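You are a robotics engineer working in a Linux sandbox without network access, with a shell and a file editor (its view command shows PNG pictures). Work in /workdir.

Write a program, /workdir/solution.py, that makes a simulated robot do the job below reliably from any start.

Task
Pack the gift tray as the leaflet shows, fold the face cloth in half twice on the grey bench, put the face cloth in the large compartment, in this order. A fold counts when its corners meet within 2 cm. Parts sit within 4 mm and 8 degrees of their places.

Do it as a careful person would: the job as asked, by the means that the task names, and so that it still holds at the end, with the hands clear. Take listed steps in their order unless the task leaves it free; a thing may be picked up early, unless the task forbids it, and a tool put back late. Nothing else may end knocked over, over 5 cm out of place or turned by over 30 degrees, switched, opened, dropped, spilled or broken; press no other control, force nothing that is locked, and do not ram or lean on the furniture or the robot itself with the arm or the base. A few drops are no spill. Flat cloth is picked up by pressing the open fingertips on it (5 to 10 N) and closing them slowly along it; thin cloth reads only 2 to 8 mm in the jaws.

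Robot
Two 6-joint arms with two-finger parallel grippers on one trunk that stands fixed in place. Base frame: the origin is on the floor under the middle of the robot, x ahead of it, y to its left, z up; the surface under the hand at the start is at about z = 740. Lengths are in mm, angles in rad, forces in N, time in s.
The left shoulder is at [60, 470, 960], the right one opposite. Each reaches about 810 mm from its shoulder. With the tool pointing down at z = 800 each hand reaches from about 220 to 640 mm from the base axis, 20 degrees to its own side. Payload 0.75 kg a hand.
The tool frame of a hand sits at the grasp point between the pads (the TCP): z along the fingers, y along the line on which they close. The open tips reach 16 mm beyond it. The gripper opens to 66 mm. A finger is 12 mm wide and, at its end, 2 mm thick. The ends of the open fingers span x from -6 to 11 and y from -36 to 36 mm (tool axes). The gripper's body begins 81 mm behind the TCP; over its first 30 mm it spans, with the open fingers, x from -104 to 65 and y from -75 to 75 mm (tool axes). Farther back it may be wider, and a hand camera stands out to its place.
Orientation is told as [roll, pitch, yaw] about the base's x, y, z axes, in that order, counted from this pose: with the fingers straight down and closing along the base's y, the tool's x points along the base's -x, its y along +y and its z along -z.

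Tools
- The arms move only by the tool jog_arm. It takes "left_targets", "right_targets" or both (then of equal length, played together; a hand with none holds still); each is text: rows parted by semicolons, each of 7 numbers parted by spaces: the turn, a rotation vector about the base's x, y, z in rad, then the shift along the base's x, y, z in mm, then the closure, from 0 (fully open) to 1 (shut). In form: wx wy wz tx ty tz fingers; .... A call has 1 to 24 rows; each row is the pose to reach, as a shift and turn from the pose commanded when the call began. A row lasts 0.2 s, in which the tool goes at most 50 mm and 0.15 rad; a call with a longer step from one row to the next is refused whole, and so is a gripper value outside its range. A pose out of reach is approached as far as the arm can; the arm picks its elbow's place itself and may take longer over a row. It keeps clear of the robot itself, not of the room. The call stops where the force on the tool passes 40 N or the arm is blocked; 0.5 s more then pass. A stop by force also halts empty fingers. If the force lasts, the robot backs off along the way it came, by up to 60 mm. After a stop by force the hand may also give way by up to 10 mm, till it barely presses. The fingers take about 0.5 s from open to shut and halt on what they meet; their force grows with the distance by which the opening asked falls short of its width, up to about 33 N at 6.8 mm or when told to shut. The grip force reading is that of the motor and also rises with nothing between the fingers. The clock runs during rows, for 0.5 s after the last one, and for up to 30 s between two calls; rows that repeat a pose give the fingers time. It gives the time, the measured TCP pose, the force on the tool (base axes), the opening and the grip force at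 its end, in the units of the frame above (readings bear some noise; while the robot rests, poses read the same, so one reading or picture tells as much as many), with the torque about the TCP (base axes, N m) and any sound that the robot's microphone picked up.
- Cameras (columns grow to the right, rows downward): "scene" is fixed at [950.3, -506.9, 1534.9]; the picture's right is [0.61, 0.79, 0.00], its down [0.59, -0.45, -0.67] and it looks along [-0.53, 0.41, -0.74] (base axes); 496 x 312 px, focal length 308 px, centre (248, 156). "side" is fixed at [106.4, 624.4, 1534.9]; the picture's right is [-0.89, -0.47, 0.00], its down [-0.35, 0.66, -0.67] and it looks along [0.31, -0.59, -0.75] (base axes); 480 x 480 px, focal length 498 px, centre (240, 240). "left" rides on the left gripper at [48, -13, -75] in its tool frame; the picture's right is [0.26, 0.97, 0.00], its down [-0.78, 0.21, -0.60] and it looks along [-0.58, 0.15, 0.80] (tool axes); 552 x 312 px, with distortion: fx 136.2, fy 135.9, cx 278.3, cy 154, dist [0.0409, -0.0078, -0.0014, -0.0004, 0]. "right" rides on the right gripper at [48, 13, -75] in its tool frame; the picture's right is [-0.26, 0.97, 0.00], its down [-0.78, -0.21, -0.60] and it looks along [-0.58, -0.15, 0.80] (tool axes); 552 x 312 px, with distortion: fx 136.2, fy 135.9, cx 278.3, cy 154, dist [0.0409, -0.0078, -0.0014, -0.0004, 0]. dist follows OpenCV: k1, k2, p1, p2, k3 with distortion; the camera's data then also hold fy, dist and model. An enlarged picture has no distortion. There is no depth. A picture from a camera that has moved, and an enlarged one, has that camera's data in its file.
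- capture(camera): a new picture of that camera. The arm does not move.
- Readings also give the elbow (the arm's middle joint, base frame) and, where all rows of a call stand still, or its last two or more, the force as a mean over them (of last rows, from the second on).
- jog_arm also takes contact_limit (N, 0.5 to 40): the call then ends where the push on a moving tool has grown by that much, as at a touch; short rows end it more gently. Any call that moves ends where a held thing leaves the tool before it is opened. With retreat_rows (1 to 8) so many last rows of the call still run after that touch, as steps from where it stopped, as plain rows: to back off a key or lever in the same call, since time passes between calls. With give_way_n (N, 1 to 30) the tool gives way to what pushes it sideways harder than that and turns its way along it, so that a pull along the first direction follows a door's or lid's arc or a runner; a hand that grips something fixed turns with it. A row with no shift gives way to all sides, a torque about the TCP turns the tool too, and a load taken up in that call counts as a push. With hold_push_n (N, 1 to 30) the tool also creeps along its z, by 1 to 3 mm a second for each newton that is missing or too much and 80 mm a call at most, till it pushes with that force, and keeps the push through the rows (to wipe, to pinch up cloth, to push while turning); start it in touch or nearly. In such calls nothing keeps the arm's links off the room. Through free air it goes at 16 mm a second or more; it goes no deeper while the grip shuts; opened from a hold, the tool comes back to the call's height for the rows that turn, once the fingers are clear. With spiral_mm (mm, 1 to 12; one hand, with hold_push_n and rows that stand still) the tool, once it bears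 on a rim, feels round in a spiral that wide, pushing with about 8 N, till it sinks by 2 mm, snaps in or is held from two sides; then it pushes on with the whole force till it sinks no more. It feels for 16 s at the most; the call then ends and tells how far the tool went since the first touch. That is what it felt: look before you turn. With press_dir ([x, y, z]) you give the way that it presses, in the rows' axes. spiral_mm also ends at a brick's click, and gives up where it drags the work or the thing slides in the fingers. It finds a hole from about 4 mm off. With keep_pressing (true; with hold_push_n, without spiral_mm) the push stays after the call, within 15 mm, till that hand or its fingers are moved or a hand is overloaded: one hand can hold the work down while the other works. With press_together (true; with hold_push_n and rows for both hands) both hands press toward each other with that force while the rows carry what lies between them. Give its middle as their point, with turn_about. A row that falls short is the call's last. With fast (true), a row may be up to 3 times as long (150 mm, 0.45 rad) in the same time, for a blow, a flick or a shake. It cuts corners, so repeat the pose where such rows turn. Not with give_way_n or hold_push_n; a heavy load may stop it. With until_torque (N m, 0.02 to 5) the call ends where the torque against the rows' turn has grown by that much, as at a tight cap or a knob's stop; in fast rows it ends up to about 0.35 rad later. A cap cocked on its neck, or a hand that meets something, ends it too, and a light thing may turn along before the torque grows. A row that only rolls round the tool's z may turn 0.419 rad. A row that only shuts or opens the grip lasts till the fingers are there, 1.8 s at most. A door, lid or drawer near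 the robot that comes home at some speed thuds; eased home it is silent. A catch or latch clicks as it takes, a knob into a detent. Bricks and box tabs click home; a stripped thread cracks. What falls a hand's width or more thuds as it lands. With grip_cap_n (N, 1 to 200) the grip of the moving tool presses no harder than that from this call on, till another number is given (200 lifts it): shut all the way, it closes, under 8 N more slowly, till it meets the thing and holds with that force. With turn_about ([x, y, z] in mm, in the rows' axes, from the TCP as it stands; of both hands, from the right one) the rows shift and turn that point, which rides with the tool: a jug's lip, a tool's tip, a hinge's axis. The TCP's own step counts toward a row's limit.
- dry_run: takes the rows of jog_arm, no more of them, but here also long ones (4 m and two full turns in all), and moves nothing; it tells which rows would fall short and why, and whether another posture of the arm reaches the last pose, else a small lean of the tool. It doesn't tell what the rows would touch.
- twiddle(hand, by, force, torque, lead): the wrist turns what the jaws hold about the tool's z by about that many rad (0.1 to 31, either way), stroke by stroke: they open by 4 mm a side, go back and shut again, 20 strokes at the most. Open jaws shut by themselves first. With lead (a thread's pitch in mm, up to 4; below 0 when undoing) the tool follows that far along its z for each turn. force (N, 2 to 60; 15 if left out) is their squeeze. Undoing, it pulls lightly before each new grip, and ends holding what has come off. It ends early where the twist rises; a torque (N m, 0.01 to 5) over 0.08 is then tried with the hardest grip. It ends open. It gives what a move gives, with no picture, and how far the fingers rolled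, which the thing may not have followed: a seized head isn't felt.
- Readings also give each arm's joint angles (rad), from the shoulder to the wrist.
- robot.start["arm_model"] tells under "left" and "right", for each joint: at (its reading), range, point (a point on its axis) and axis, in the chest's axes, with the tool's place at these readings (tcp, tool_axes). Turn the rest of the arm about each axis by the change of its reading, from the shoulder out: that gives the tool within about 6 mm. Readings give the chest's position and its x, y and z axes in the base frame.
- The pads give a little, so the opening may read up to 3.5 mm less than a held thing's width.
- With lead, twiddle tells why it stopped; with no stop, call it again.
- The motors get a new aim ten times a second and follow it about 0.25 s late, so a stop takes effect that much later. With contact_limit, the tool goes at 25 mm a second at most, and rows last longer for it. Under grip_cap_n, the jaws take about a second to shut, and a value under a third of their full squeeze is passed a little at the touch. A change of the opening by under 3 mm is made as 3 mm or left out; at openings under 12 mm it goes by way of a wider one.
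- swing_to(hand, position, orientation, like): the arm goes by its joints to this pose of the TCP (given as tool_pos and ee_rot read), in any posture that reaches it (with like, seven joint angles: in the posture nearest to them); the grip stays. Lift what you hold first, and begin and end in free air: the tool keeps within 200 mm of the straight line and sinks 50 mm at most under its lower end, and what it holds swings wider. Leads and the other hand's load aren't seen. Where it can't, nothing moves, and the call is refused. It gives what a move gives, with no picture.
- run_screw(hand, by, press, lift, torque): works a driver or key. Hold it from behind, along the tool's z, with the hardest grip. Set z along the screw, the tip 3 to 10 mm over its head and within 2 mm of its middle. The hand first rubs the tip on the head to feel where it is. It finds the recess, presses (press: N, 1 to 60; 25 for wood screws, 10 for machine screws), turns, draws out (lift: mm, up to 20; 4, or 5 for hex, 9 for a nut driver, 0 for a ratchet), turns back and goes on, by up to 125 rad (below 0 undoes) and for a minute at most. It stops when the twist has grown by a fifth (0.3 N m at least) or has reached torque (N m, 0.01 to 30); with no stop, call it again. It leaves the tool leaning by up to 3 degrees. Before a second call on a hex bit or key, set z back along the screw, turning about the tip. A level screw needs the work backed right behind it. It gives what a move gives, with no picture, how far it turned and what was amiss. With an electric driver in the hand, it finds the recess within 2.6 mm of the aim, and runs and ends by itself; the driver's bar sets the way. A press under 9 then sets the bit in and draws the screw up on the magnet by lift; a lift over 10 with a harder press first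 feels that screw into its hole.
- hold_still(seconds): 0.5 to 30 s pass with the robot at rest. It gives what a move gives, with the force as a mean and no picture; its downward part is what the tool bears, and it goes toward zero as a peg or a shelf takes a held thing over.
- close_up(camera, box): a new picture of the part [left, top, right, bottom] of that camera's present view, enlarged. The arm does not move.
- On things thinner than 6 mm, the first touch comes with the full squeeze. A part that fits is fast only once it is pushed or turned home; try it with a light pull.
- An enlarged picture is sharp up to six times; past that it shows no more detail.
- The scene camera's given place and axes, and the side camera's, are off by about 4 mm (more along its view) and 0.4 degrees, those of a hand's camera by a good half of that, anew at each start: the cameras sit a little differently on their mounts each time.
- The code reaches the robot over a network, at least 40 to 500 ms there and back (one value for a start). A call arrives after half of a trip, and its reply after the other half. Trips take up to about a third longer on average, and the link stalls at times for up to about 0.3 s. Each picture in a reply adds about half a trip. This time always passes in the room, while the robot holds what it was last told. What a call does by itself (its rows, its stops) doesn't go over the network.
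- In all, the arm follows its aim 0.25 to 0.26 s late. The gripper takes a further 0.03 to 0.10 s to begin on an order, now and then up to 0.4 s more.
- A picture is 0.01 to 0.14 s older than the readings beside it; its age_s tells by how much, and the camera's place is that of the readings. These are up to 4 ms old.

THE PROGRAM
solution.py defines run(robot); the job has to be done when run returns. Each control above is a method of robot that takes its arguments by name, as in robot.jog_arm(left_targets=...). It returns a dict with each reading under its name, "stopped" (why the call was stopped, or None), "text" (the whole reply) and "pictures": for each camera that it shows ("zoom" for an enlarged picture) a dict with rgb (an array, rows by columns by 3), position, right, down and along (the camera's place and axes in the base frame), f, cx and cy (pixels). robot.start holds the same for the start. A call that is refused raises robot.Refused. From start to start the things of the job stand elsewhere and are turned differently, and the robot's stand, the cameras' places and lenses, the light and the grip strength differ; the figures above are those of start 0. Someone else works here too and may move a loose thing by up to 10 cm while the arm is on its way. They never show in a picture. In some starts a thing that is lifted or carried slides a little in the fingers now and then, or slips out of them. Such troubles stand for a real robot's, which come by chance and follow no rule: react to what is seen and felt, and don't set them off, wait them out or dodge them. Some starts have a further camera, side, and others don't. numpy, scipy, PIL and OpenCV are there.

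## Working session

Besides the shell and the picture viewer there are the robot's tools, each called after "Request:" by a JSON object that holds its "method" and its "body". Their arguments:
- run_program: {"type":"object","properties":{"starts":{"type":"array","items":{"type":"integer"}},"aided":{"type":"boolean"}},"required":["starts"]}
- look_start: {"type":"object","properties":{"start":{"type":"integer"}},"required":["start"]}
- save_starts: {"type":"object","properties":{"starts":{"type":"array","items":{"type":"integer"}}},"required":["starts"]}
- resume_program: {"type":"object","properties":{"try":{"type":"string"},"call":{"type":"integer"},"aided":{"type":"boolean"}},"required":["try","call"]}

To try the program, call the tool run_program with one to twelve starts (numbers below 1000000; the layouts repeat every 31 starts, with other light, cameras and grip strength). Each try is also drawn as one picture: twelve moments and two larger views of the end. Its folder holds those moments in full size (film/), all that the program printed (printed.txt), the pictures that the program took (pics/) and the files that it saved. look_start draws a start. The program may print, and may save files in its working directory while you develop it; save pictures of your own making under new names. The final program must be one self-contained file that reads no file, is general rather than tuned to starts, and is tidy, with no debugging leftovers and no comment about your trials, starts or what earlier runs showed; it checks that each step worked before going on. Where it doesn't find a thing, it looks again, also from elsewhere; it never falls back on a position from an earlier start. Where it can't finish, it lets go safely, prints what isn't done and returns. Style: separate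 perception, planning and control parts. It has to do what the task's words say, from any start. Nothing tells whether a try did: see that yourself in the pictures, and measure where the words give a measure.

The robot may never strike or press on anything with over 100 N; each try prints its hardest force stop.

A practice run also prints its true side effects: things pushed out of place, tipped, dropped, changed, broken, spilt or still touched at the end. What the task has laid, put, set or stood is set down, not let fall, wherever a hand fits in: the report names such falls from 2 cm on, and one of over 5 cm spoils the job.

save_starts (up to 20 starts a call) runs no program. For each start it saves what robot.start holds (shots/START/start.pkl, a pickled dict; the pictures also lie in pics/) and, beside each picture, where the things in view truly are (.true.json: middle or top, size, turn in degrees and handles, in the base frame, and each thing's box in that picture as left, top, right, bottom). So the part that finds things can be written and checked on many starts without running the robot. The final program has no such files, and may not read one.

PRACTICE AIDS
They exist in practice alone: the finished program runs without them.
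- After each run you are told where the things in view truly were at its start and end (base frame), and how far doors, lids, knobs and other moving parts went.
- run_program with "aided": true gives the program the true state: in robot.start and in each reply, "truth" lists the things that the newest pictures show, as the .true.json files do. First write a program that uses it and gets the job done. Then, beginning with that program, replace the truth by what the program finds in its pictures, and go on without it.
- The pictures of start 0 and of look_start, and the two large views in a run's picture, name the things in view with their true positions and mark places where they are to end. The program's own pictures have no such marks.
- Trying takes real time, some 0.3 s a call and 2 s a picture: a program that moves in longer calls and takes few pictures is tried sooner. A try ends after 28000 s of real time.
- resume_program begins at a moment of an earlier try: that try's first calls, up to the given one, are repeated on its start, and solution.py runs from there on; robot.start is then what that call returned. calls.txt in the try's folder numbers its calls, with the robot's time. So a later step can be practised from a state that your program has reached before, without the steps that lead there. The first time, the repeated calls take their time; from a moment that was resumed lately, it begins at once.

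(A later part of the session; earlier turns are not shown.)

View /workdir/tmp/m.png

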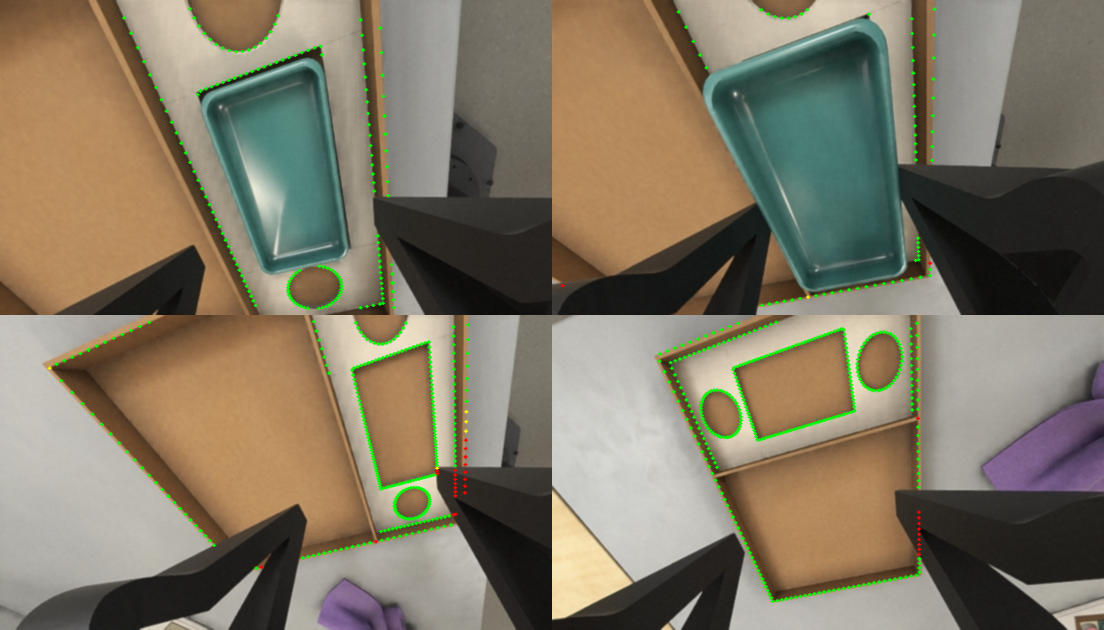

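```bash
cd /workdir && ls && ls src exp tools an runs && wc -l src/*.py && cat src/a_geometry.py src/b_models.py
```

```text
__pycache__
an
exp
pics
runs
shots
solution.py
src
start0
tmp
tools
an:
col.py
det.py
dims.py
dims2.py
dims3.py
fing.py
fing2.py
fit0.py
fit1.py
fit2.py
fit3.py
fit4.py
fric.py
fric2.py
fric3.py
fric4.py
fric5.py
lay.py
lib.py
truth.py

exp:
_state.py
base.py
c1.py
c2.py
c3.py
c4.py
c5.py
dbg.py
e1.py
e2.py
e3.py
e4.py
e5.py
p1.py
res.py
spy2.py

runs:
003_start3
004_start0
005_start15
005_start37
005_start4
006_start15
006_start4
006_start5
007_start15
008_start15
009_start25
009_start7
010_start15
010_start4
011_start15
012_start15
013_start15
014_start15
015_start15
016_start15
017_start15

src:
a_geometry.py
b_models.py
c_perception.py
d_planning.py
e_control.py
f_packing.py

tools:
mk.sh
mkx.sh
mont.py
state.py
  163 src/a_geometry.py
   51 src/b_models.py
  392 src/c_perception.py
   97 src/d_planning.py
  132 src/e_control.py
  325 src/f_packing.py
 1160 total
"""Pack the gift tray, fold the face cloth twice and lay it in the large compartment.

Lengths are in mm and angles in rad. A frame is a 4 x 4 matrix. A pose is the vector
[x, y, z, yaw, lean_x, lean_y] of the fingertips of a tool that points down but for its lean.
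"""
import itertools

import cv2
import numpy as np
from scipy import ndimage
from scipy.spatial import ConvexHull
from scipy.spatial.transform import Rotation

BENCH = 740.0
HANDS = ("left", "right")


class Trouble(Exception):
    """A step that could not be done."""


# ======================================================================== geometry

UP = np.array([0.0, 0.0, 1.0])
TOOL_DOWN = np.diag([-1.0, 1.0, -1.0])
FINGERTIPS = np.array([3.3, 0.0, 16.0])


def turn(vector):
    return cv2.Rodrigues(np.array(vector, float))[0]


def turn_vector(axes):
    return Rotation.from_matrix(axes).as_rotvec()


def nearest_turn(matrix):
    u, _, v = np.linalg.svd(matrix)
    return u @ v


def norm(vector):
    return np.linalg.norm(vector, axis=-1)


def unit(vector):
    return vector / np.maximum(norm(vector), 1e-9)[..., None]


def wrap(angle, period=2 * np.pi):
    return (angle + period / 2) % period - period / 2


def heading(angle):
    return np.array([np.cos(angle), np.sin(angle)])


def angle_of(vector):
    return np.arctan2(vector[1], vector[0])


def frame(origin, axes=np.eye(3)):
    result = np.eye(4)
    result[:3, :3], result[:3, 3] = axes, origin
    return result


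def level_frame(x, y, z, yaw):
    return frame([x, y, z], turn(UP * yaw))


def nudge(change):
    """The frame of a small shift and turn."""
    return frame(change[:3], turn(change[3:6]))


def inverse(rigid):
    return frame(-rigid[:3, :3].T @ rigid[:3, 3], rigid[:3, :3].T)


def apply(rigid, points):
    return points @ rigid[:3, :3].T + rigid[:3, 3]


def yaw_of(rigid):
    return angle_of(rigid[:, 0])


def tilt_of(rigid):
    return np.arccos(np.clip(rigid[2, 2], -1, 1))


def make_pose(place, z, yaw, lean=(0.0, 0.0)):
    return np.array([place[0], place[1], z, yaw, lean[0], lean[1]])


def raised(pose, by):
    return pose + np.array([0, 0, by, 0, 0, 0])


def tool_frame(pose):
    axes = turn([pose[5], -pose[4], 0]) @ turn(UP * pose[3]) @ TOOL_DOWN
    return frame(pose[:3] - axes @ FINGERTIPS, axes)


def drawn_back(pose, by):
    """The pose moved backward along the fingers."""
    return pose - np.r_[by * tool_frame(pose)[:3, 2], 0, 0, 0]


def pose_of(tool, near_yaw):
    pointing = tool[:3, 2]
    lean = unit(pointing[:2]) * np.arccos(np.clip(-pointing[2], -1, 1))
    yaw = angle_of((turn([-lean[1], lean[0], 0]) @ tool[:3, :3] @ TOOL_DOWN)[:, 0])
    return np.r_[apply(tool, FINGERTIPS), near_yaw + wrap(yaw - near_yaw), lean]


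class Arm:
    """Kinematics of one arm."""

    JOINTS = [0, 1, 3, 4, 5, 6]
    HAND_LENGTH = 200.0

    def __init__(self, model, chest):
        self.zero = np.array(model["at"])[self.JOINTS]
        self.points = np.array(model["point"])[self.JOINTS] + chest
        self.axes = unit(np.array(model["axis"])[self.JOINTS])
        self.tool = frame(np.array(model["tcp"]) + chest, nearest_turn(np.array(model["tool_axes"]).T))
        self.shoulder = self.points[1]

    def links(self, joints):
        link = np.eye(4)
        for point, axis, angle in zip(self.points, self.axes, joints - self.zero):
            axes = turn(axis * angle)
            link = link @ frame(point - axes @ point, axes)
            yield link

    def tool_at(self, joints):
        *_, last = self.links(joints)
        return last @ self.tool

    def joints_for(self, target, joints):
        """The joint angles near the given ones that bring the tool nearest to the target."""
        for _ in range(25):
            links = list(self.links(joints))
            tool = links[-1] @ self.tool
            miss = np.r_[target[:3, 3] - tool[:3, 3], 200 * turn_vector(target[:3, :3] @ tool[:3, :3].T)]
            if norm(miss) < 0.02:
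                break
            axes = np.array([link[:3, :3] @ axis for link, axis in zip(links, self.axes)])
            points = np.array([apply(link, point) for link, point in zip(links, self.points)])
            slopes = np.hstack([np.cross(axes, tool[:3, 3] - points), 200 * axes]).T
            step = np.linalg.solve(slopes.T @ slopes + 25 * np.eye(6), slopes.T @ miss)
            joints = joints + step / max(1.0, abs(step).max() / 0.3)
        return joints

    def bearing(self, place):
        return angle_of(np.asarray(place)[:2] - self.shoulder[:2])

    def stretch(self, pose):
        """How far the wrist is from the shoulder in this pose."""
        tool = tool_frame(pose)
        return norm(tool[:3, 3] - self.HAND_LENGTH * tool[:3, 2] - self.shoulder)


# ================================================================= the things' shapes

def block(x, y, z):
    """Corners of the box with these three ranges."""
    return np.array(list(itertools.product(x, y, z)), float)


def ring(radius, z, centre=(0.0, 0.0), count=32):
    return np.array([[*(centre + radius * heading(a)), z] for a in np.arange(count) * 2 * np.pi / count])


def rounded_block(length, width, height, corner, foot, brim):
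    """Points of a box on z = 0 whose upright, lower and upper edges are rounded with these radii."""
    centres = itertools.product((corner - length / 2, length / 2 - corner), (corner - width / 2, width / 2 - corner))
    levels = [(z, radius * inset) for rise, inset in ((0, 1), (0.3, 0.3), (1, 0))
              for z, radius in ((rise * foot, foot), (height - rise * brim, brim))]
    points = np.vstack([ring(corner - inset, z, centre, 16) for centre in centres for z, inset in levels])
    return points[ConvexHull(points).vertices]


class Shape:
    """Convex pieces, and the mix of log red, green and blue that is higher inside them than around them."""

    def __init__(self, name, size, pieces, contrast, colour=None, hollows=()):
        self.name, self.size, self.pieces = name, np.array(size, float), pieces
        self.contrast, self.colour, self.hollows = np.array(contrast), colour, hollows


def finger_pieces(gap):
    """The ends of both fingers, in the tool's frame."""
    finger = np.array([[-1.6, 0.2, 16], [8.2, 0.2, 16], [-1.6, 2.2, 16], [8.2, 2.2, 16],
                       [-13, 3.3, -16], [14.4, 3.3, -16], [-13, 17.2, -16], [14.4, 17.2, -16]])
    return [(finger + [0, gap / 2, 0]) * [1, side, 1] for side in (1, -1)]


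INSERT_TOP, TRAY_FLOOR, WELLS_X, WELLS_Y = 12.0, 4.0, -93.0, 79.0
LARGE_COMPARTMENT = np.array([50.0, 0.0, TRAY_FLOOR])
INSERT_WINDOW = [block((-141, -45), (-106, 106), [z]) for z in (INSERT_TOP, 28)]
TRAY = Shape("gift tray", (290, 220, 28), [block((-145, 145), (-110, 110), (0, 28))], (0.4, 0, -1), "brown",
             [block((WELLS_X - 30.2, WELLS_X + 30.2), (-52.2, 52.2), [INSERT_TOP]),
              ring(20.2, INSERT_TOP, (WELLS_X, WELLS_Y)), ring(20.2, INSERT_TOP, (WELLS_X, -WELLS_Y))])
DISH = Shape("soap dish", (102, 58, 18), [rounded_block(102, 58, 18, 8.5, 5, 2)], (-1, 1, 0), "teal")
RACK = Shape("slatted rack", (88, 48, 23),
             [block((-44, 44), (16 * side, 24 * side), (0, 16.5)) for side in (1, -1)]
             + [block((x - 4.8, x + 4.8), (-24, 24), (16.5, 23)) for x in np.linspace(-39.2, 39.2, 5)],
             (1, 0, -1), "brown")
SOAP = Shape("guest soap", (66, 44, 22), [rounded_block(66, 44, 22, 3.5, 3, 3)], (1.2, -0.7, 0.5), "pink")
LIGHT = Shape("tea light", (38, 38, 24), [ring(18.5, 24)], (1, -1, 0), "pink")
FINGERS = Shape("fingers", (0, 0, 0), [], (-0.3, -0.3, -0.3))
```

```bash
cd /workdir && cat src/c_perception.py
```

```text
# ====================================================================== perception

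class View:
    """An undistorted picture with its camera's data."""

    def __init__(self, camera, picture, joints=None, opening=None):
        self.camera, self.joints, self.opening = camera, joints, opening
        self.read_frame = camera_frame(picture)
        self.focal, self.centre = picture["f"], np.array([picture["cx"], picture["cy"]]) - 0.5
        self.rgb = cv2.GaussianBlur(picture["rgb"].astype(np.float32), (0, 0), 0.7)
        self.log = np.log(self.rgb + 12)
        tint = np.ptp(self.log, axis=2)
        level = self.log.mean(axis=2)
        self.white = np.median(self.log[(tint < max(0.16, np.percentile(tint, 3))) & (level > 4.3)]
                               if ((tint < 0.16) & (level > 4.3)).mean() > 0.03 else np.full((1, 3), 5.0), axis=0)
        dark = (level < min(self.white.mean() - 0.62, 4.35)) & (tint < 0.2)
        self.robot = cv2.dilate(cv2.morphologyEx(dark.astype(np.uint8), cv2.MORPH_OPEN, np.ones((5, 5))),
                                np.ones((5, 5)))

    def pixels(self, points):
        """Where points in the camera's axes show."""
        return self.centre + self.focal * points[..., :2] / np.maximum(points[..., 2:], 1.0)

    def sample(self, image, pixels):
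        """The image at these pixels; NaN outside it."""
        maps = pixels.astype(np.float32)
        return cv2.remap(image.astype(np.float32), maps[..., 0], maps[..., 1], cv2.INTER_LINEAR,
                         borderMode=cv2.BORDER_CONSTANT, borderValue=(np.nan,) * 4)

    def coloured(self, colour):
        """Mask of the pixels of a colour class."""
        log = cv2.GaussianBlur(self.log, (0, 0), 0.7) - self.white
        red, blue, level = log[..., 0] - log[..., 1], log[..., 2] - log[..., 1], log.mean(axis=2)
        mask = {"teal": (red < -0.13) & (blue > -0.2) & (blue < 0.1),
                "brown": (red - blue > 0.24) & (red > 0.06) & (blue < -0.11) & (blue < -0.6 * red),
                "pink": (red > 0.11) & (blue > -0.4 * red - 0.05) & (blue < 0.55 * red),
                "purple": (blue > 0.14) & (red > 0.06) & (blue > 0.9 * red)}[colour]
        return mask & (level > -1.45)


def camera_frame(picture):
    return frame(picture["position"], nearest_turn(np.array([picture[k] for k in ("right", "down", "along")]).T))


class Plan:
    """A map of the bench as seen from above."""

    def __init__(self, low, high, cell):
        self.low, self.cell = np.array(low, float), cell
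        self.places = np.stack(np.meshgrid(*(np.arange(a, b, cell) for a, b in zip(low, high))), axis=-1)

    def drawn(self, view, camera, image, z):
        """The image laid on the level z; NaN where the view does not reach."""
        points = np.concatenate([self.places, np.full(self.places.shape[:2] + (1,), z)], axis=-1)
        return view.sample(image, view.pixels(apply(inverse(camera), points)).clip(-9, 9999))

    def disc(self, diameter):
        return cv2.getStructuringElement(cv2.MORPH_ELLIPSE, (int(diameter / self.cell) | 1,) * 2)

    def outlines(self, mask):
        """The outlines of the mask's patches, the largest first."""
        found = cv2.findContours(mask.astype(np.uint8), cv2.RETR_EXTERNAL, cv2.CHAIN_APPROX_NONE)[0]
        return [self.low + self.cell * c[:, 0] for c in sorted(found, key=cv2.contourArea, reverse=True)]


def stencils(shape, yaw, cell):
    """Pairs of masks: where the shape's colour should show from above, and where it should not."""
    border = 20 if shape is TRAY else 11
    half = int((norm(shape.size[:2]) / 2 + border) / cell) + 1
    grid = np.stack(np.meshgrid(*[np.arange(-half, half + 1) * cell] * 2), axis=-1)
    x, y = grid @ heading(yaw), grid @ heading(yaw + np.pi / 2)
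    beyond = norm(grid) - 19 if shape is LIGHT else np.maximum(abs(x) - shape.size[0] / 2, abs(y) - shape.size[1] / 2)
    inside, outside = beyond < -1, (beyond > 3) & (beyond < border)
    if shape is not TRAY:
        return [(inside, outside)]
    insert = (abs(x - WELLS_X) < 46) & (abs(y) < 104)
    cut_out = (abs(x - WELLS_X) < 27) & (abs(y) < 49)
    return [(inside & ~insert, outside), (cut_out, insert & (abs(x - WELLS_X) > 30))]


def sightings(view, camera, shape, low, high, count=3):
    """Places in an area that look like the shape, as (score, place, yaw), the likeliest first."""
    margin = shape.size[0] / 2 + 25
    plan = Plan(np.asarray(low) - margin, np.asarray(high) + margin, 5.0 if shape is TRAY else 2.5)
    z = BENCH + shape.size[2] * (1.0 if shape is LIGHT else 0.5)
    seen = (plan.drawn(view, camera, view.robot, z) < 0.5).astype(np.float32)
    mask = (plan.drawn(view, camera, view.coloured(shape.colour), z) > 0.5).astype(np.float32)
    if shape is not TRAY:
        mask = cv2.morphologyEx(mask, cv2.MORPH_CLOSE, plan.disc(17))

    def share(stencil):
        kernel = (stencil / stencil.sum()).astype(np.float32)
        visible, coloured = (cv2.filter2D(image, -1, kernel, borderType=cv2.BORDER_CONSTANT)
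                             for image in (seen, mask * seen))
        return (coloured + 0.15 * (1 - visible)) / (visible + 0.3 * (1 - visible))

    yaws = [0.0] if shape is LIGHT else np.radians(np.arange(0, 360 if shape is TRAY else 180, 7.5))
    scores = [np.mean([share(inside) - share(outside) for inside, outside in stencils(shape, yaw, plan.cell)], axis=0)
              for yaw in yaws]
    best, which = np.max(scores, axis=0), np.argmax(scores, axis=0)
    best[~((plan.places >= low) & (plan.places <= high)).all(axis=2)] = 0
    result = []
    while len(result) < count and best.max() > 0.42:
        peak = np.unravel_index(best.argmax(), best.shape)
        result.append((best[peak], plan.places[peak], yaws[which[peak]]))
        best[norm(plan.places - plan.places[peak]) < 0.45 * (shape.size[0] + shape.size[1])] = 0
    return result


def covered_bench(world, views, plan, colours):
    """Mask of the cells that show one of the colours in some view and bare bench in none."""
    result = np.zeros(plan.places.shape[:2], bool)
    for z in (BENCH + 3, BENCH + 22):
        taken, bare = np.zeros_like(result), np.zeros_like(result)
        for view in views:
            camera = world.camera(view)
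            shown = plan.drawn(view, camera, np.any([view.coloured(colour) for colour in colours], axis=0), z)
            taken |= shown > 0.5
            bare |= (shown < 0.5) & (plan.drawn(view, camera, view.robot, z) < 0.5)
        result |= taken & ~bare
    return cv2.morphologyEx(result.astype(np.uint8), cv2.MORPH_OPEN, plan.disc(12)) > 0


def flat_outline(piece, to_camera):
    """The piece's corners that make its outline, in order, and where they lie in the picture plane."""
    points = apply(to_camera, piece)
    flat = points[:, :2] / np.maximum(points[:, 2:], 1.0)
    order = cv2.convexHull((flat * 1000).astype(np.float32), returnPoints=False)[:, 0]
    return piece[order], flat[order]


def covered(flat_points, outline, margin=0.0):
    """Which points of the picture plane lie within a convex outline."""
    sides = unit(np.roll(outline, -1, axis=0) - outline)
    offsets = flat_points[:, None] - outline
    return (sides[:, 0] * offsets[..., 1] - sides[:, 1] * offsets[..., 0] > -margin).all(axis=1)


def rim_points(piece, to_camera, spacing):
    """Points along the piece's outline, with their places and outward normals in the picture plane."""
    corners, flat = flat_outline(piece, to_camera)
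    following = np.roll(corners, -1, axis=0)
    lengths = np.maximum(norm(following - corners), 1e-6)
    ends = np.cumsum(lengths)
    along = np.arange(spacing / 2, ends[-1], spacing)
    side = np.searchsorted(ends, along)
    points = following[side] + (corners - following)[side] * ((ends[side] - along) / lengths[side])[:, None]
    tangents = unit(np.roll(flat, -1, axis=0) - flat)[side]
    seen = apply(to_camera, points)
    ahead = seen[:, 2] > 15
    return points[ahead], seen[ahead, :2] / seen[ahead, 2:], (tangents[:, ::-1] * [1, -1])[ahead]


def visible_rims(view, shape, to_camera, screens):
    """Points of the shape's outline that nothing hides, with their outward normals in the picture."""
    pieces = finger_pieces(view.opening) if shape is FINGERS else shape.pieces
    outlines = [flat_outline(piece, to_camera)[1] for piece in pieces]
    pixel = 1 / view.focal
    groups = []
    for k, piece in enumerate(pieces):
        points, flat, normals = rim_points(piece, to_camera, 1.2 if shape is FINGERS else shape.size[1] / 30)
        free = points[:, 2] > -12 if shape is FINGERS else np.ones(len(points), bool)
        for other in outlines[:k] + outlines[k + 1:]:
            free &= ~covered(flat + 3 * pixel * normals, other, 1.5 * pixel)
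        groups.append((points[free], flat[free], normals[free]))
    if shape is TRAY:
        floor, brim = INSERT_WINDOW
        for piece, window, sign in [(floor, brim, -1), (brim, floor, -1)] + [(cut, brim, 1) for cut in shape.hollows]:
            points, flat, normals = rim_points(piece, to_camera, 3.0 if sign > 0 else 5.0)
            free = covered(flat, flat_outline(window, to_camera)[1], -3 * pixel)
            groups.append((points[free], flat[free], sign * normals[free]))
    points, flat, normals = (np.concatenate(column) for column in zip(*groups))
    pixels = view.centre + view.focal * flat
    free = ((pixels > 6) & (pixels < np.array(view.robot.shape[::-1]) - 7)).all(axis=1)
    for screen in screens:
        free &= ~covered(flat, screen, 4 * pixel)
    if shape is not FINGERS:
        free[free] = view.robot[tuple(pixels[free].round().astype(int).T[::-1])] == 0
    return points[free], pixels[free], normals[free]


def find_edges(view, shape, pixels, normals, reach):
    """How far along each normal the shape's edge lies, in pixels; NaN where none shows."""
    offsets = np.arange(-np.ceil(reach) - 5, np.ceil(reach) + 5.1, 0.5)
    lines = pixels[:, None] + offsets[:, None] * normals[:, None]
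    profile = view.sample(view.log @ shape.contrast, lines)
    if shape is not FINGERS:
        profile[~(view.sample(view.robot, lines) < 0.5)] = np.nan
    smooth = ndimage.uniform_filter1d(np.nan_to_num(profile), 4, axis=1) + 0 * profile
    steps = np.nan_to_num(smooth[:, 6:-14] + smooth[:, 7:-13] - smooth[:, 14:-6] - smooth[:, 15:-5]) / 2
    middles = offsets[10:-10]
    best = np.argmax(steps * np.exp(-0.5 * (middles / reach) ** 2), axis=1)
    rows = np.arange(len(pixels))
    colours = np.nan_to_num(view.sample(view.rgb, lines))[rows[:, None], best[:, None] + np.arange(4, 17)]
    across = colours[:, :2].mean(axis=1) - colours[:, -2:].mean(axis=1)
    slopes = np.einsum("nkc,nc->nk", -np.diff(colours, axis=1), across)
    slopes = np.maximum(slopes - 0.3 * slopes.max(axis=1, keepdims=True), 0) + 1e-9
    fine = slopes @ np.arange(-2.75, 3, 0.5) / slopes.sum(axis=1)
    return np.where(steps[rows, best] > 0.07, middles[best] + fine, np.nan)


class Belief:
    """A Gaussian over named blocks of small corrections."""

    def __init__(self):
        self.blocks, self.mean, self.spread = {}, np.zeros(0), np.zeros((0, 0))

    def fade(self, name, keep, deviations):
        """Keeps a share of what is known of a block and adds fresh doubt."""
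        if name not in self.blocks:
            self.blocks[name] = len(self.mean) + np.arange(len(deviations))
            self.mean = np.pad(self.mean, (0, len(deviations)))
            self.spread = np.pad(self.spread, (0, len(deviations)))
        index = self.blocks[name]
        self.mean[index] *= keep
        self.spread[index] *= keep
        self.spread[:, index] *= keep
        self.spread[index, index] += np.square(deviations)


class Thing:
    """A thing's place: in the base frame, or in the tool's frame of the hand that holds it."""

    def __init__(self, shape):
        self.shape, self.base, self.holder = shape, None, None


class World:
    """What is known of the arms' errors and the things' places, and its upkeep from pictures."""

    JOINT_ERROR = np.radians([1.2, 1.0, 1.2, 3.0, 2.0, 2.0])
    JOINT_PLAY = np.radians([0.08, 0.08, 0.1, 0.2, 0.2, 0.2])
    MOUNT_ERROR = [2.5, 2.5, 2.5, 0.003, 0.003, 0.003]

    def __init__(self, start):
        self.arms = {hand: Arm(start["arm_model"][hand], np.array(start["chest position"])) for hand in HANDS}
        self.joints = {hand: np.array(start[hand + "_joint angles"])[Arm.JOINTS] for hand in HANDS}
        self.openings = {hand: start[hand + "_opening"] for hand in HANDS}
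        self.mounts = {hand: inverse(self.arms[hand].tool_at(self.joints[hand]))
                       @ camera_frame(start["pictures"][hand]) for hand in HANDS}
        self.belief = Belief()
        self.belief.fade("scene", 0, [4, 4, 6, 0.007, 0.007, 0.007])
        for hand in HANDS:
            self.belief.fade((hand, "joints"), 0, self.JOINT_ERROR)
            self.belief.fade((hand, "play"), 0, self.JOINT_PLAY)
            self.belief.fade((hand, "mount"), 0, self.MOUNT_ERROR)

    def part(self, name, mean=None):
        return (self.belief.mean if mean is None else mean)[self.belief.blocks[name]]

    def joint_offsets(self, hand, mean=None):
        return self.part((hand, "joints"), mean) + self.part((hand, "play"), mean)

    def arm_moved(self, hand, joints):
        """Takes a new reading; joints that have moved may sit differently in their play."""
        moved = norm(joints - self.joints[hand])
        keep = np.exp(-moved / 0.25)
        self.belief.fade((hand, "play"), keep, self.JOINT_PLAY * np.sqrt(1 - keep ** 2))
        self.belief.fade((hand, "joints"), 1, np.full(6, 0.0012 * np.sqrt(moved)))
        self.joints[hand] = joints

    def tool(self, hand):
        return self.arms[hand].tool_at(self.joints[hand] + self.joint_offsets(hand))

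    def camera(self, view, mean=None):
        if view.camera not in HANDS:
            return view.read_frame @ nudge(self.part(view.camera, mean))
        arm = self.arms[view.camera]
        error = arm.tool_at(view.joints + self.joint_offsets(view.camera, mean)) @ inverse(arm.tool_at(view.joints))
        return error @ view.read_frame @ nudge(self.part((view.camera, "mount"), mean))

    def place_of(self, thing):
        own = thing.base @ nudge(self.part(thing))
        return self.tool(thing.holder) @ own if thing.holder else own

    def put(self, thing, base, deviations, holder=None):
        thing.base, thing.holder = base, holder
        self.belief.fade(thing, 0, deviations)

    def lay(self, thing, place, yaw, doubt, z=BENCH):
        """Notes that the thing lies level at about this place."""
        self.put(thing, level_frame(*place, z, yaw), [doubt, doubt, 0.2, 0.002, 0.002, min(doubt / 60, 0.3)])

    def to_camera(self, view, things, mean):
        """Each thing's frame in the camera's axes."""
        from_base = inverse(self.camera(view, mean))
        result = []
        for thing in things:
            own = np.eye(4) if thing.shape is FINGERS else thing.base @ nudge(self.part(thing, mean))
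            if thing.holder or thing.shape is FINGERS:
                result.append(inverse(self.mounts[view.camera] @ nudge(self.part((view.camera, "mount"), mean))) @ own)
            else:
                result.append(from_base @ own)
        return result

    def fit(self, view, things, reaches, guess=None):
        """Fits the things' outlines, given from front to back, to the picture's edges.

        Returns the new mean and spread and, for each thing, the share of its outline that was found.
        """
        names = [(view.camera, kind) for kind in ("joints", "play", "mount")] if view.camera in HANDS else [view.camera]
        index = np.concatenate([self.belief.blocks[name] for name in names + things if name in self.belief.blocks])
        prior = np.linalg.inv(self.belief.spread)
        mean = self.belief.mean.copy() if guess is None else guess
        for reach in reaches:
            edges = self.edges(view, things, mean, reach)
            found = np.concatenate([~np.isnan(edge[3]) for edge in edges])
            doubt = np.concatenate([edge[4] for edge in edges])
            misses = self.misses(view, things, edges, mean)
            slopes = np.zeros((len(misses), len(mean)))
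            for k in index:
                slopes[:, k] = (self.misses(view, things, edges, mean + 1e-5 * np.eye(len(mean))[k]) - misses) / 1e-5
            step = np.zeros(len(mean))
            for scale in np.maximum([reach, reach / 2, reach / 3, reach / 4], 0.7):
                weights = found / (1 + ((misses + slopes @ step) / scale) ** 2) ** 2 / doubt ** 2
                information = prior + slopes.T * weights @ slopes
                step = np.linalg.solve(information, prior @ (self.belief.mean - mean) - slopes.T @ (weights * misses))
            mean = mean + step
        close = np.split(found & (abs(misses + slopes @ step) < 1.5), np.cumsum([len(e[0]) for e in edges])[:-1])
        return mean, np.linalg.inv(information), [part.sum() / max(len(part), 25) for part in close]

    def edges(self, view, things, mean, reach):
        result, screens = [], []
        for thing, to_camera in zip(things, self.to_camera(view, things, mean)):
            points, pixels, normals = visible_rims(view, thing.shape, to_camera, screens)
            offsets = find_edges(view, thing.shape, pixels, normals, reach) if len(points) else np.zeros(0)
            doubt = np.hypot(0.35, 0.2 * view.focal / apply(to_camera, points)[:, 2]) * np.sqrt(1 + len(points) / 12)
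            result.append((points, pixels, normals, offsets, doubt))
            if thing.shape is not FINGERS:
                body = np.vstack([ring(19, 0), ring(19, 24)] if thing.shape is LIGHT else thing.shape.pieces)
                screens.append(flat_outline(body, to_camera)[1])
        return result

    def misses(self, view, things, edges, mean):
        return np.concatenate([((view.pixels(apply(to_camera, points)) - pixels) * normals).sum(axis=1)
                               - np.nan_to_num(offsets) for to_camera, (points, pixels, normals, offsets, _)
                               in zip(self.to_camera(view, things, mean), edges)])

    def update(self, view, things, reach, guess=None, least=0.5):
        """Takes the fit in if every thing was found and the result is believable."""
        reaches = [*np.geomspace(max(reach, 3.0), 3.0, int(2.2 * np.log(max(reach, 3.0) / 3)) + 2), 2.5]
        mean, spread, shares = self.fit(view, things, reaches, guess)
        change = mean - self.belief.mean
        if min(shares) < least or change @ np.linalg.solve(self.belief.spread, change) > 60:
            return False
        self.belief.mean, self.belief.spread = mean, (spread + spread.T) / 2
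        return True

    def update_at(self, view, thing, place, yaw):
        """Updates with a thing that was sighted on the bench, whether or not it has been moved."""
        before = (thing.base, self.belief.mean.copy(), self.belief.spread.copy())
        reach = 8 * view.focal / norm(self.camera(view)[:3, 3] - [*place, BENCH])
        period = 2 * np.pi if thing.shape is TRAY else np.pi
        turned = 0.0 if thing.shape is LIGHT else wrap(yaw - yaw_of(thing.base), period)
        guess = self.belief.mean.copy()
        guess[self.belief.blocks[thing]] = [*apply(inverse(thing.base), np.array([*place, BENCH]))[:2], 0, 0, 0, turned]
        if abs(thing.base[2, 3] - BENCH) < 1 and self.update(view, [thing], reach, guess):
            return True
        self.lay(thing, place, yaw, 20)
        if self.update(view, [thing], reach):
            return True
        thing.base, self.belief.mean, self.belief.spread = before
        return False

    def outline_points(self, thing):
        half = thing.shape.size / 2
        return apply(self.place_of(thing), block((-half[0], half[0]), (-half[1], half[1]), (0, 2 * half[2])))


class Eyes:
    """Takes pictures."""

    def __init__(self, robot, world):
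        self.robot, self.world = robot, world

    def look(self, camera, points=None, margin=12):
        """A picture of the camera's whole view, or of the part in which the points show."""
        first = self.robot.start["pictures"][camera]
        size = np.array(first["rgb"].shape[1::-1], float)
        low, high = np.zeros(2), size
        if points is not None:
            place = self.world.tool(camera) @ self.world.mounts[camera] if camera in HANDS else camera_frame(first)
            seen = apply(inverse(place), points)
            pixels = [first["cx"], first["cy"]] + first["f"] * seen[:, :2] / np.maximum(seen[:, 2:], 10)
            low, high = (pixels.min(axis=0) - margin).clip(0, size), (pixels.max(axis=0) + margin).clip(0, size)
            half = size / 2 * np.clip(max((high - low) / size), 0.3, 1.0)
            middle = ((low + high) / 2).clip(half, size - half)
            low, high = middle - half, middle + half
        reply = self.robot.close_up(camera=camera, box=[round(float(value), 1) for value in (*low, *high)])
        return View(camera, reply["pictures"]["zoom"], self.world.joints.get(camera), self.world.openings.get(camera))
```

```bash
cd /workdir && cat src/d_planning.py src/e_control.py
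```

```text
# ======================================================================== planning

WORK_AREA = (np.array([235.0, -640.0]), np.array([700.0, 640.0]))
REACH = 588.0
CARRY_HEIGHT = 40.0
TRAVEL_Z = BENCH + 125
GRIP_HEIGHT = {DISH: 8.0, RACK: 12.0, SOAP: 7.0, LIGHT: 10.0}
GRIPPER_BODY = block((-104, 65), (-75, 75), (-111, -81))
RESTING = {"left": make_pose((300, 250), 1020, 0.0, (0.15, 0)), "right": make_pose((300, -290), 1020, 0.0, (0.15, 0))}


def lookouts(hand):
    """Poses from which a hand's camera sees its side of the bench."""
    rest = RESTING[hand]
    side = np.sign(rest[1])
    return [rest, rest + [0, 0, 20, 0, 0.4, 0], make_pose((330, 470 * side), 1040, 0.0, (0.35, 0)),
            make_pose((340, 110 * side), 1000, 0.0, (0.4, -0.2 * side))]


def turned_near(pose, arm):
    """The pose with its yaw counted so that the wrist need not wind round."""
    bearing = arm.bearing(pose)
    return np.r_[pose[:3], bearing + wrap(pose[3] - bearing), pose[4:]]


def strain(arm, pose, far):
    """How awkward a pose near the bench is. The gripper should stay short of x = far, where the leaflet leans."""
    body = apply(tool_frame(pose), GRIPPER_BODY)
    winding = abs(wrap(pose[3] - arm.bearing(pose)))
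    if arm.stretch(pose) > REACH or body[:, 2].min() < BENCH + 35 or winding > 2.7:
        return np.inf
    return norm(pose[4:]) + 0.1 * winding + max(0.0, (body[:, 0] - 0.5 * (body[:, 2] - BENCH)).max() - far) / 40


def best_pose(arm, place, z, yaws, far, sideways=(0.0,)):
    """The least awkward pose at a place that has one of the yaws and leans about its closing line, and its strain."""
    choices = []
    for yaw, lean, side in itertools.product(yaws, np.arange(-0.9, 0.91, 0.05), sideways):
        pose = turned_near(make_pose(place, z, yaw, lean * heading(yaw) + side * heading(yaw + np.pi / 2)), arm)
        choices.append((strain(arm, pose, far) + 4 * abs(side), pose))
    cost, pose = min(choices, key=lambda choice: choice[0])
    return pose, cost


def grasp_pose(arm, shape, place, far):
    """Where the fingers take a part across its width, and the pose's strain."""
    yaws = np.arange(12) * np.pi / 6 if shape is LIGHT else yaw_of(place) + np.array([0, np.pi])
    return best_pose(arm, place[:2, 3], place[2, 3] + GRIP_HEIGHT[shape], yaws, far, (0.0, -0.1, 0.1, -0.2, 0.2))


def placing_pose(arm, held, goal, yaws):
    """The pose that brings a held part to its goal, turned by that one of the yaws which suits the arm best."""
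    poses = [pose_of(goal @ level_frame(0, 0, 0, yaw) @ inverse(held), arm.bearing(goal[:2, 3])) for yaw in yaws]
    return min(poses, key=lambda pose: abs(pose[3] - arm.bearing(pose)) + max(0.0, arm.stretch(pose) - REACH) / 5)


def relay_goal(giver, taker, shape, held, clutter, front):
    """A free place on the bench at which one arm can set a held part down and the other can take it."""
    choices = []
    for x, y, yaw in itertools.product(front + np.arange(0, 200, 12), np.arange(-168, 169, 14), np.radians([90, 110, 70, 130, 50])):
        reach = norm(np.array([x, y]) - taker.shoulder[:2])
        if reach > REACH + 70:
            continue
        goal = level_frame(x, y, BENCH, yaw)
        local = abs(apply(inverse(goal), clutter)[:, :2]) - shape.size[:2] / 2 - [0, 14]
        room = min(norm(np.maximum(local, 0)).min(initial=35), 35)
        pose = placing_pose(giver, held, goal, (0, np.pi))
        if room > 3 and giver.stretch(pose) <= REACH:
            edge = max(0.0, front + 22 + abs(heading(yaw)[0]) * shape.size[0] / 2 - x)
            choices.append((max(0.0, reach - REACH + 8) / 30 + (35 - room) ** 2 / 250 + edge / 40
                            + 0.3 * abs(yaw - np.pi / 2) + reach / 2000, goal))
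    if not choices:
        raise Trouble("no free place between the arms")
    return min(choices, key=lambda choice: choice[0])[1]


def carry_path(start, end, lift, tall, radius, front):
    """Poses from above start to above end that keep low, going round tall things where that is not far.

    lift is the fingertips' height over the held part's foot; tall holds points on the tops of tall things.
    """
    def sampled(via):
        corners = np.array([start[:2], via, end[:2]])
        lengths = np.r_[0, np.cumsum(norm(np.diff(corners, axis=0)) + 1e-6)]
        along = np.linspace(0, lengths[-1], int(lengths[-1] / 28) + 2)
        places = np.array([np.interp(along, lengths, column) for column in corners.T]).T
        gaps = norm(places[:, None] - tall[:, :2]) - radius
        return places, (tall[:, 2] + 12 - 2 * np.maximum(gaps, 0)).max(axis=1, initial=BENCH + CARRY_HEIGHT)

    middle = (start[:2] + end[:2]) / 2
    vias = [np.maximum(middle + [dx, dy], [front + 10, -np.inf]) for dx in range(-150, 91, 30) for dy in (-50, 0, 50)]
    places, heights = min((sampled(via) for via in [middle, *vias]), key=lambda route: (
        norm(np.diff(route[0], axis=0)).sum() + 3 * (route[1] - BENCH - CARRY_HEIGHT).sum()))
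    shares = np.linspace(0, 1, len(places))[:, None]
    return list(np.c_[places, heights + lift, start[3:] + shares * (end[3:] - start[3:])])


# ========================================================================= control

class Hand:
    """One arm's readings, and what is known of its commands."""

    FRICTION = np.array([4.0, 14.0, 7.5, 5.0, 6.0, 4.0]) / 1000
    SAG = np.array([0.0, 0.0, -22.0, 0.0, 11.0, 0.0]) / 1000
    WIDEST = 66.0

    def __init__(self, name, world, start):
        self.name, self.world, self.arm = name, world, world.arms[name]
        self.lead, self.pressing = np.zeros(6), None
        self.read(start)
        self.gap = self.opening if self.opening < self.WIDEST - 1 else self.WIDEST

    def read(self, reply):
        self.world.arm_moved(self.name, np.array(reply[self.name + "_joint angles"])[Arm.JOINTS])
        self.opening = self.world.openings[self.name] = reply[self.name + "_opening"]

    @property
    def tool(self):
        return self.world.tool(self.name)

    @property
    def pose(self):
        tool = self.tool
        return pose_of(tool, self.arm.bearing(tool[:3, 3]))

    def command(self):
        """The frame that the motors are thought to aim at."""
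        if self.pressing is not None:
            return self.pressing
        return self.arm.tool_at(self.world.joints[self.name] + self.SAG + self.lead)

    def commands_for(self, poses):
        """Frames to command so that the tool passes these poses in spite of the joints' friction."""
        offsets = self.world.joint_offsets(self.name)
        joints = resting = self.world.joints[self.name]
        for pose in poses:
            joints = self.arm.joints_for(tool_frame(pose), joints + offsets) - offsets
            moving = abs(joints - resting) > 0.0012
            self.lead = np.where(moving, np.sign(joints - resting) * self.FRICTION, self.lead)
            resting = np.where(moving, joints, resting)
            yield self.arm.tool_at(resting + self.SAG + self.lead)


class Motion:
    """Moves the hands along paths of poses."""

    def __init__(self, robot, world):
        self.robot = robot
        self.hands = {name: Hand(name, world, robot.start) for name in HANDS}

    def call(self, tool, **arguments):
        reply = getattr(self.robot, tool)(**arguments)
        for hand in self.hands.values():
            hand.read(reply)
        return reply

    def follow(self, paths, step=36.0, gaps=None, press=False, **options):
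        """Takes each hand through its poses, in step with the other. Tells why it stopped, if it did.

        With press, the last pose lies beyond something on which the hand is to bear.
        """
        corners = {hand: np.array([hand.pose, *path]) for hand, path in paths.items()}
        legs = np.max([np.maximum(norm(np.diff(c[:, :3], axis=0)), 290 * norm(np.diff(c[:, 3:], axis=0)))
                       for c in corners.values()], axis=0)
        times = np.concatenate([k + np.linspace(0, 1, max(1, int(np.ceil(leg / step))) + 1)[1:]
                                for k, leg in enumerate(legs)])
        plans = {}
        for hand, poses in corners.items():
            dense = np.array([np.interp(times, np.arange(len(poses)), column) for column in poses.T]).T
            frames = [hand.command(), *hand.commands_for(dense)]
            gap = (gaps or {}).get(hand, hand.gap)
            plans[hand] = list(zip(frames, np.linspace(hand.gap, gap, len(frames))))
            hand.pressing = frames[-1] if press else None
        return self.play(self.refined(plans), options)

    @staticmethod
    def refined(plans):
        """The plans with rows put in where a step would be too long."""
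        result = {hand: plan[:1] for hand, plan in plans.items()}
        for k in range(1, len(next(iter(plans.values())))):
            steps = {hand: row_between(plan[k - 1][0], plan[k][0]) for hand, plan in plans.items()}
            count = int(max(max(norm(s[:3]) / 0.145, norm(s[3:]) / 48) for s in steps.values())) + 1
            for hand, step in steps.items():
                before = plans[hand][k - 1][0]
                result[hand] += [(frame(before[:3, 3] + step[3:] * share, turn(step[:3] * share) @ before[:3, :3]),
                                  plans[hand][k][1]) for share in np.arange(1, count + 1) / count]
        return result

    def play(self, plans, options):
        rows = len(next(iter(plans.values()))) - 1
        for part in np.array_split(np.arange(1, rows + 1), (rows + 23) // 24):
            targets = {}
            for hand, plan in plans.items():
                targets[hand.name + "_targets"] = ";".join(
                    " ".join("%.4f" % value for value in
                             [*row_between(plan[part[0] - 1][0], plan[k][0]), 1 - plan[k][1] / Hand.WIDEST])
                    for k in part)
                hand.gap = plan[part[-1]][1]
            reply = self.call("jog_arm", **targets, **options)
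            stopped = reply["stopped"] or ("out of reach" if "out of reach" in reply["text"] else None)
            if stopped:
                for hand in plans:
                    hand.lead, hand.pressing = np.zeros(6), None
                return stopped
        return None

    def settle(self, targets, within=1.5, tries=3):
        """Corrects what is left of a move."""
        for _ in range(tries):
            misses = {hand: pose - hand.pose for hand, pose in targets.items()}
            paths = {hand: [targets[hand]] for hand, miss in misses.items()
                     if max(norm(miss[:2]), abs(miss[2]) / 2, 80 * norm(miss[3:])) > within}
            if not paths or self.follow(paths):
                return

    def set_jaws(self, gaps, rows=1, **options):
        """Brings the jaws to these gaps while the arms stand still."""
        plans = {hand: [(np.eye(4), value) for value in np.linspace(hand.gap, gap, rows + 1)]
                 for hand, gap in gaps.items()}
        return self.play(plans, options)

    def wait(self, seconds):
        self.call("hold_still", seconds=seconds)


def row_between(first, second):
    return np.r_[turn_vector(second[:3, :3] @ first[:3, :3].T), second[:3, 3] - first[:3, 3]]
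```

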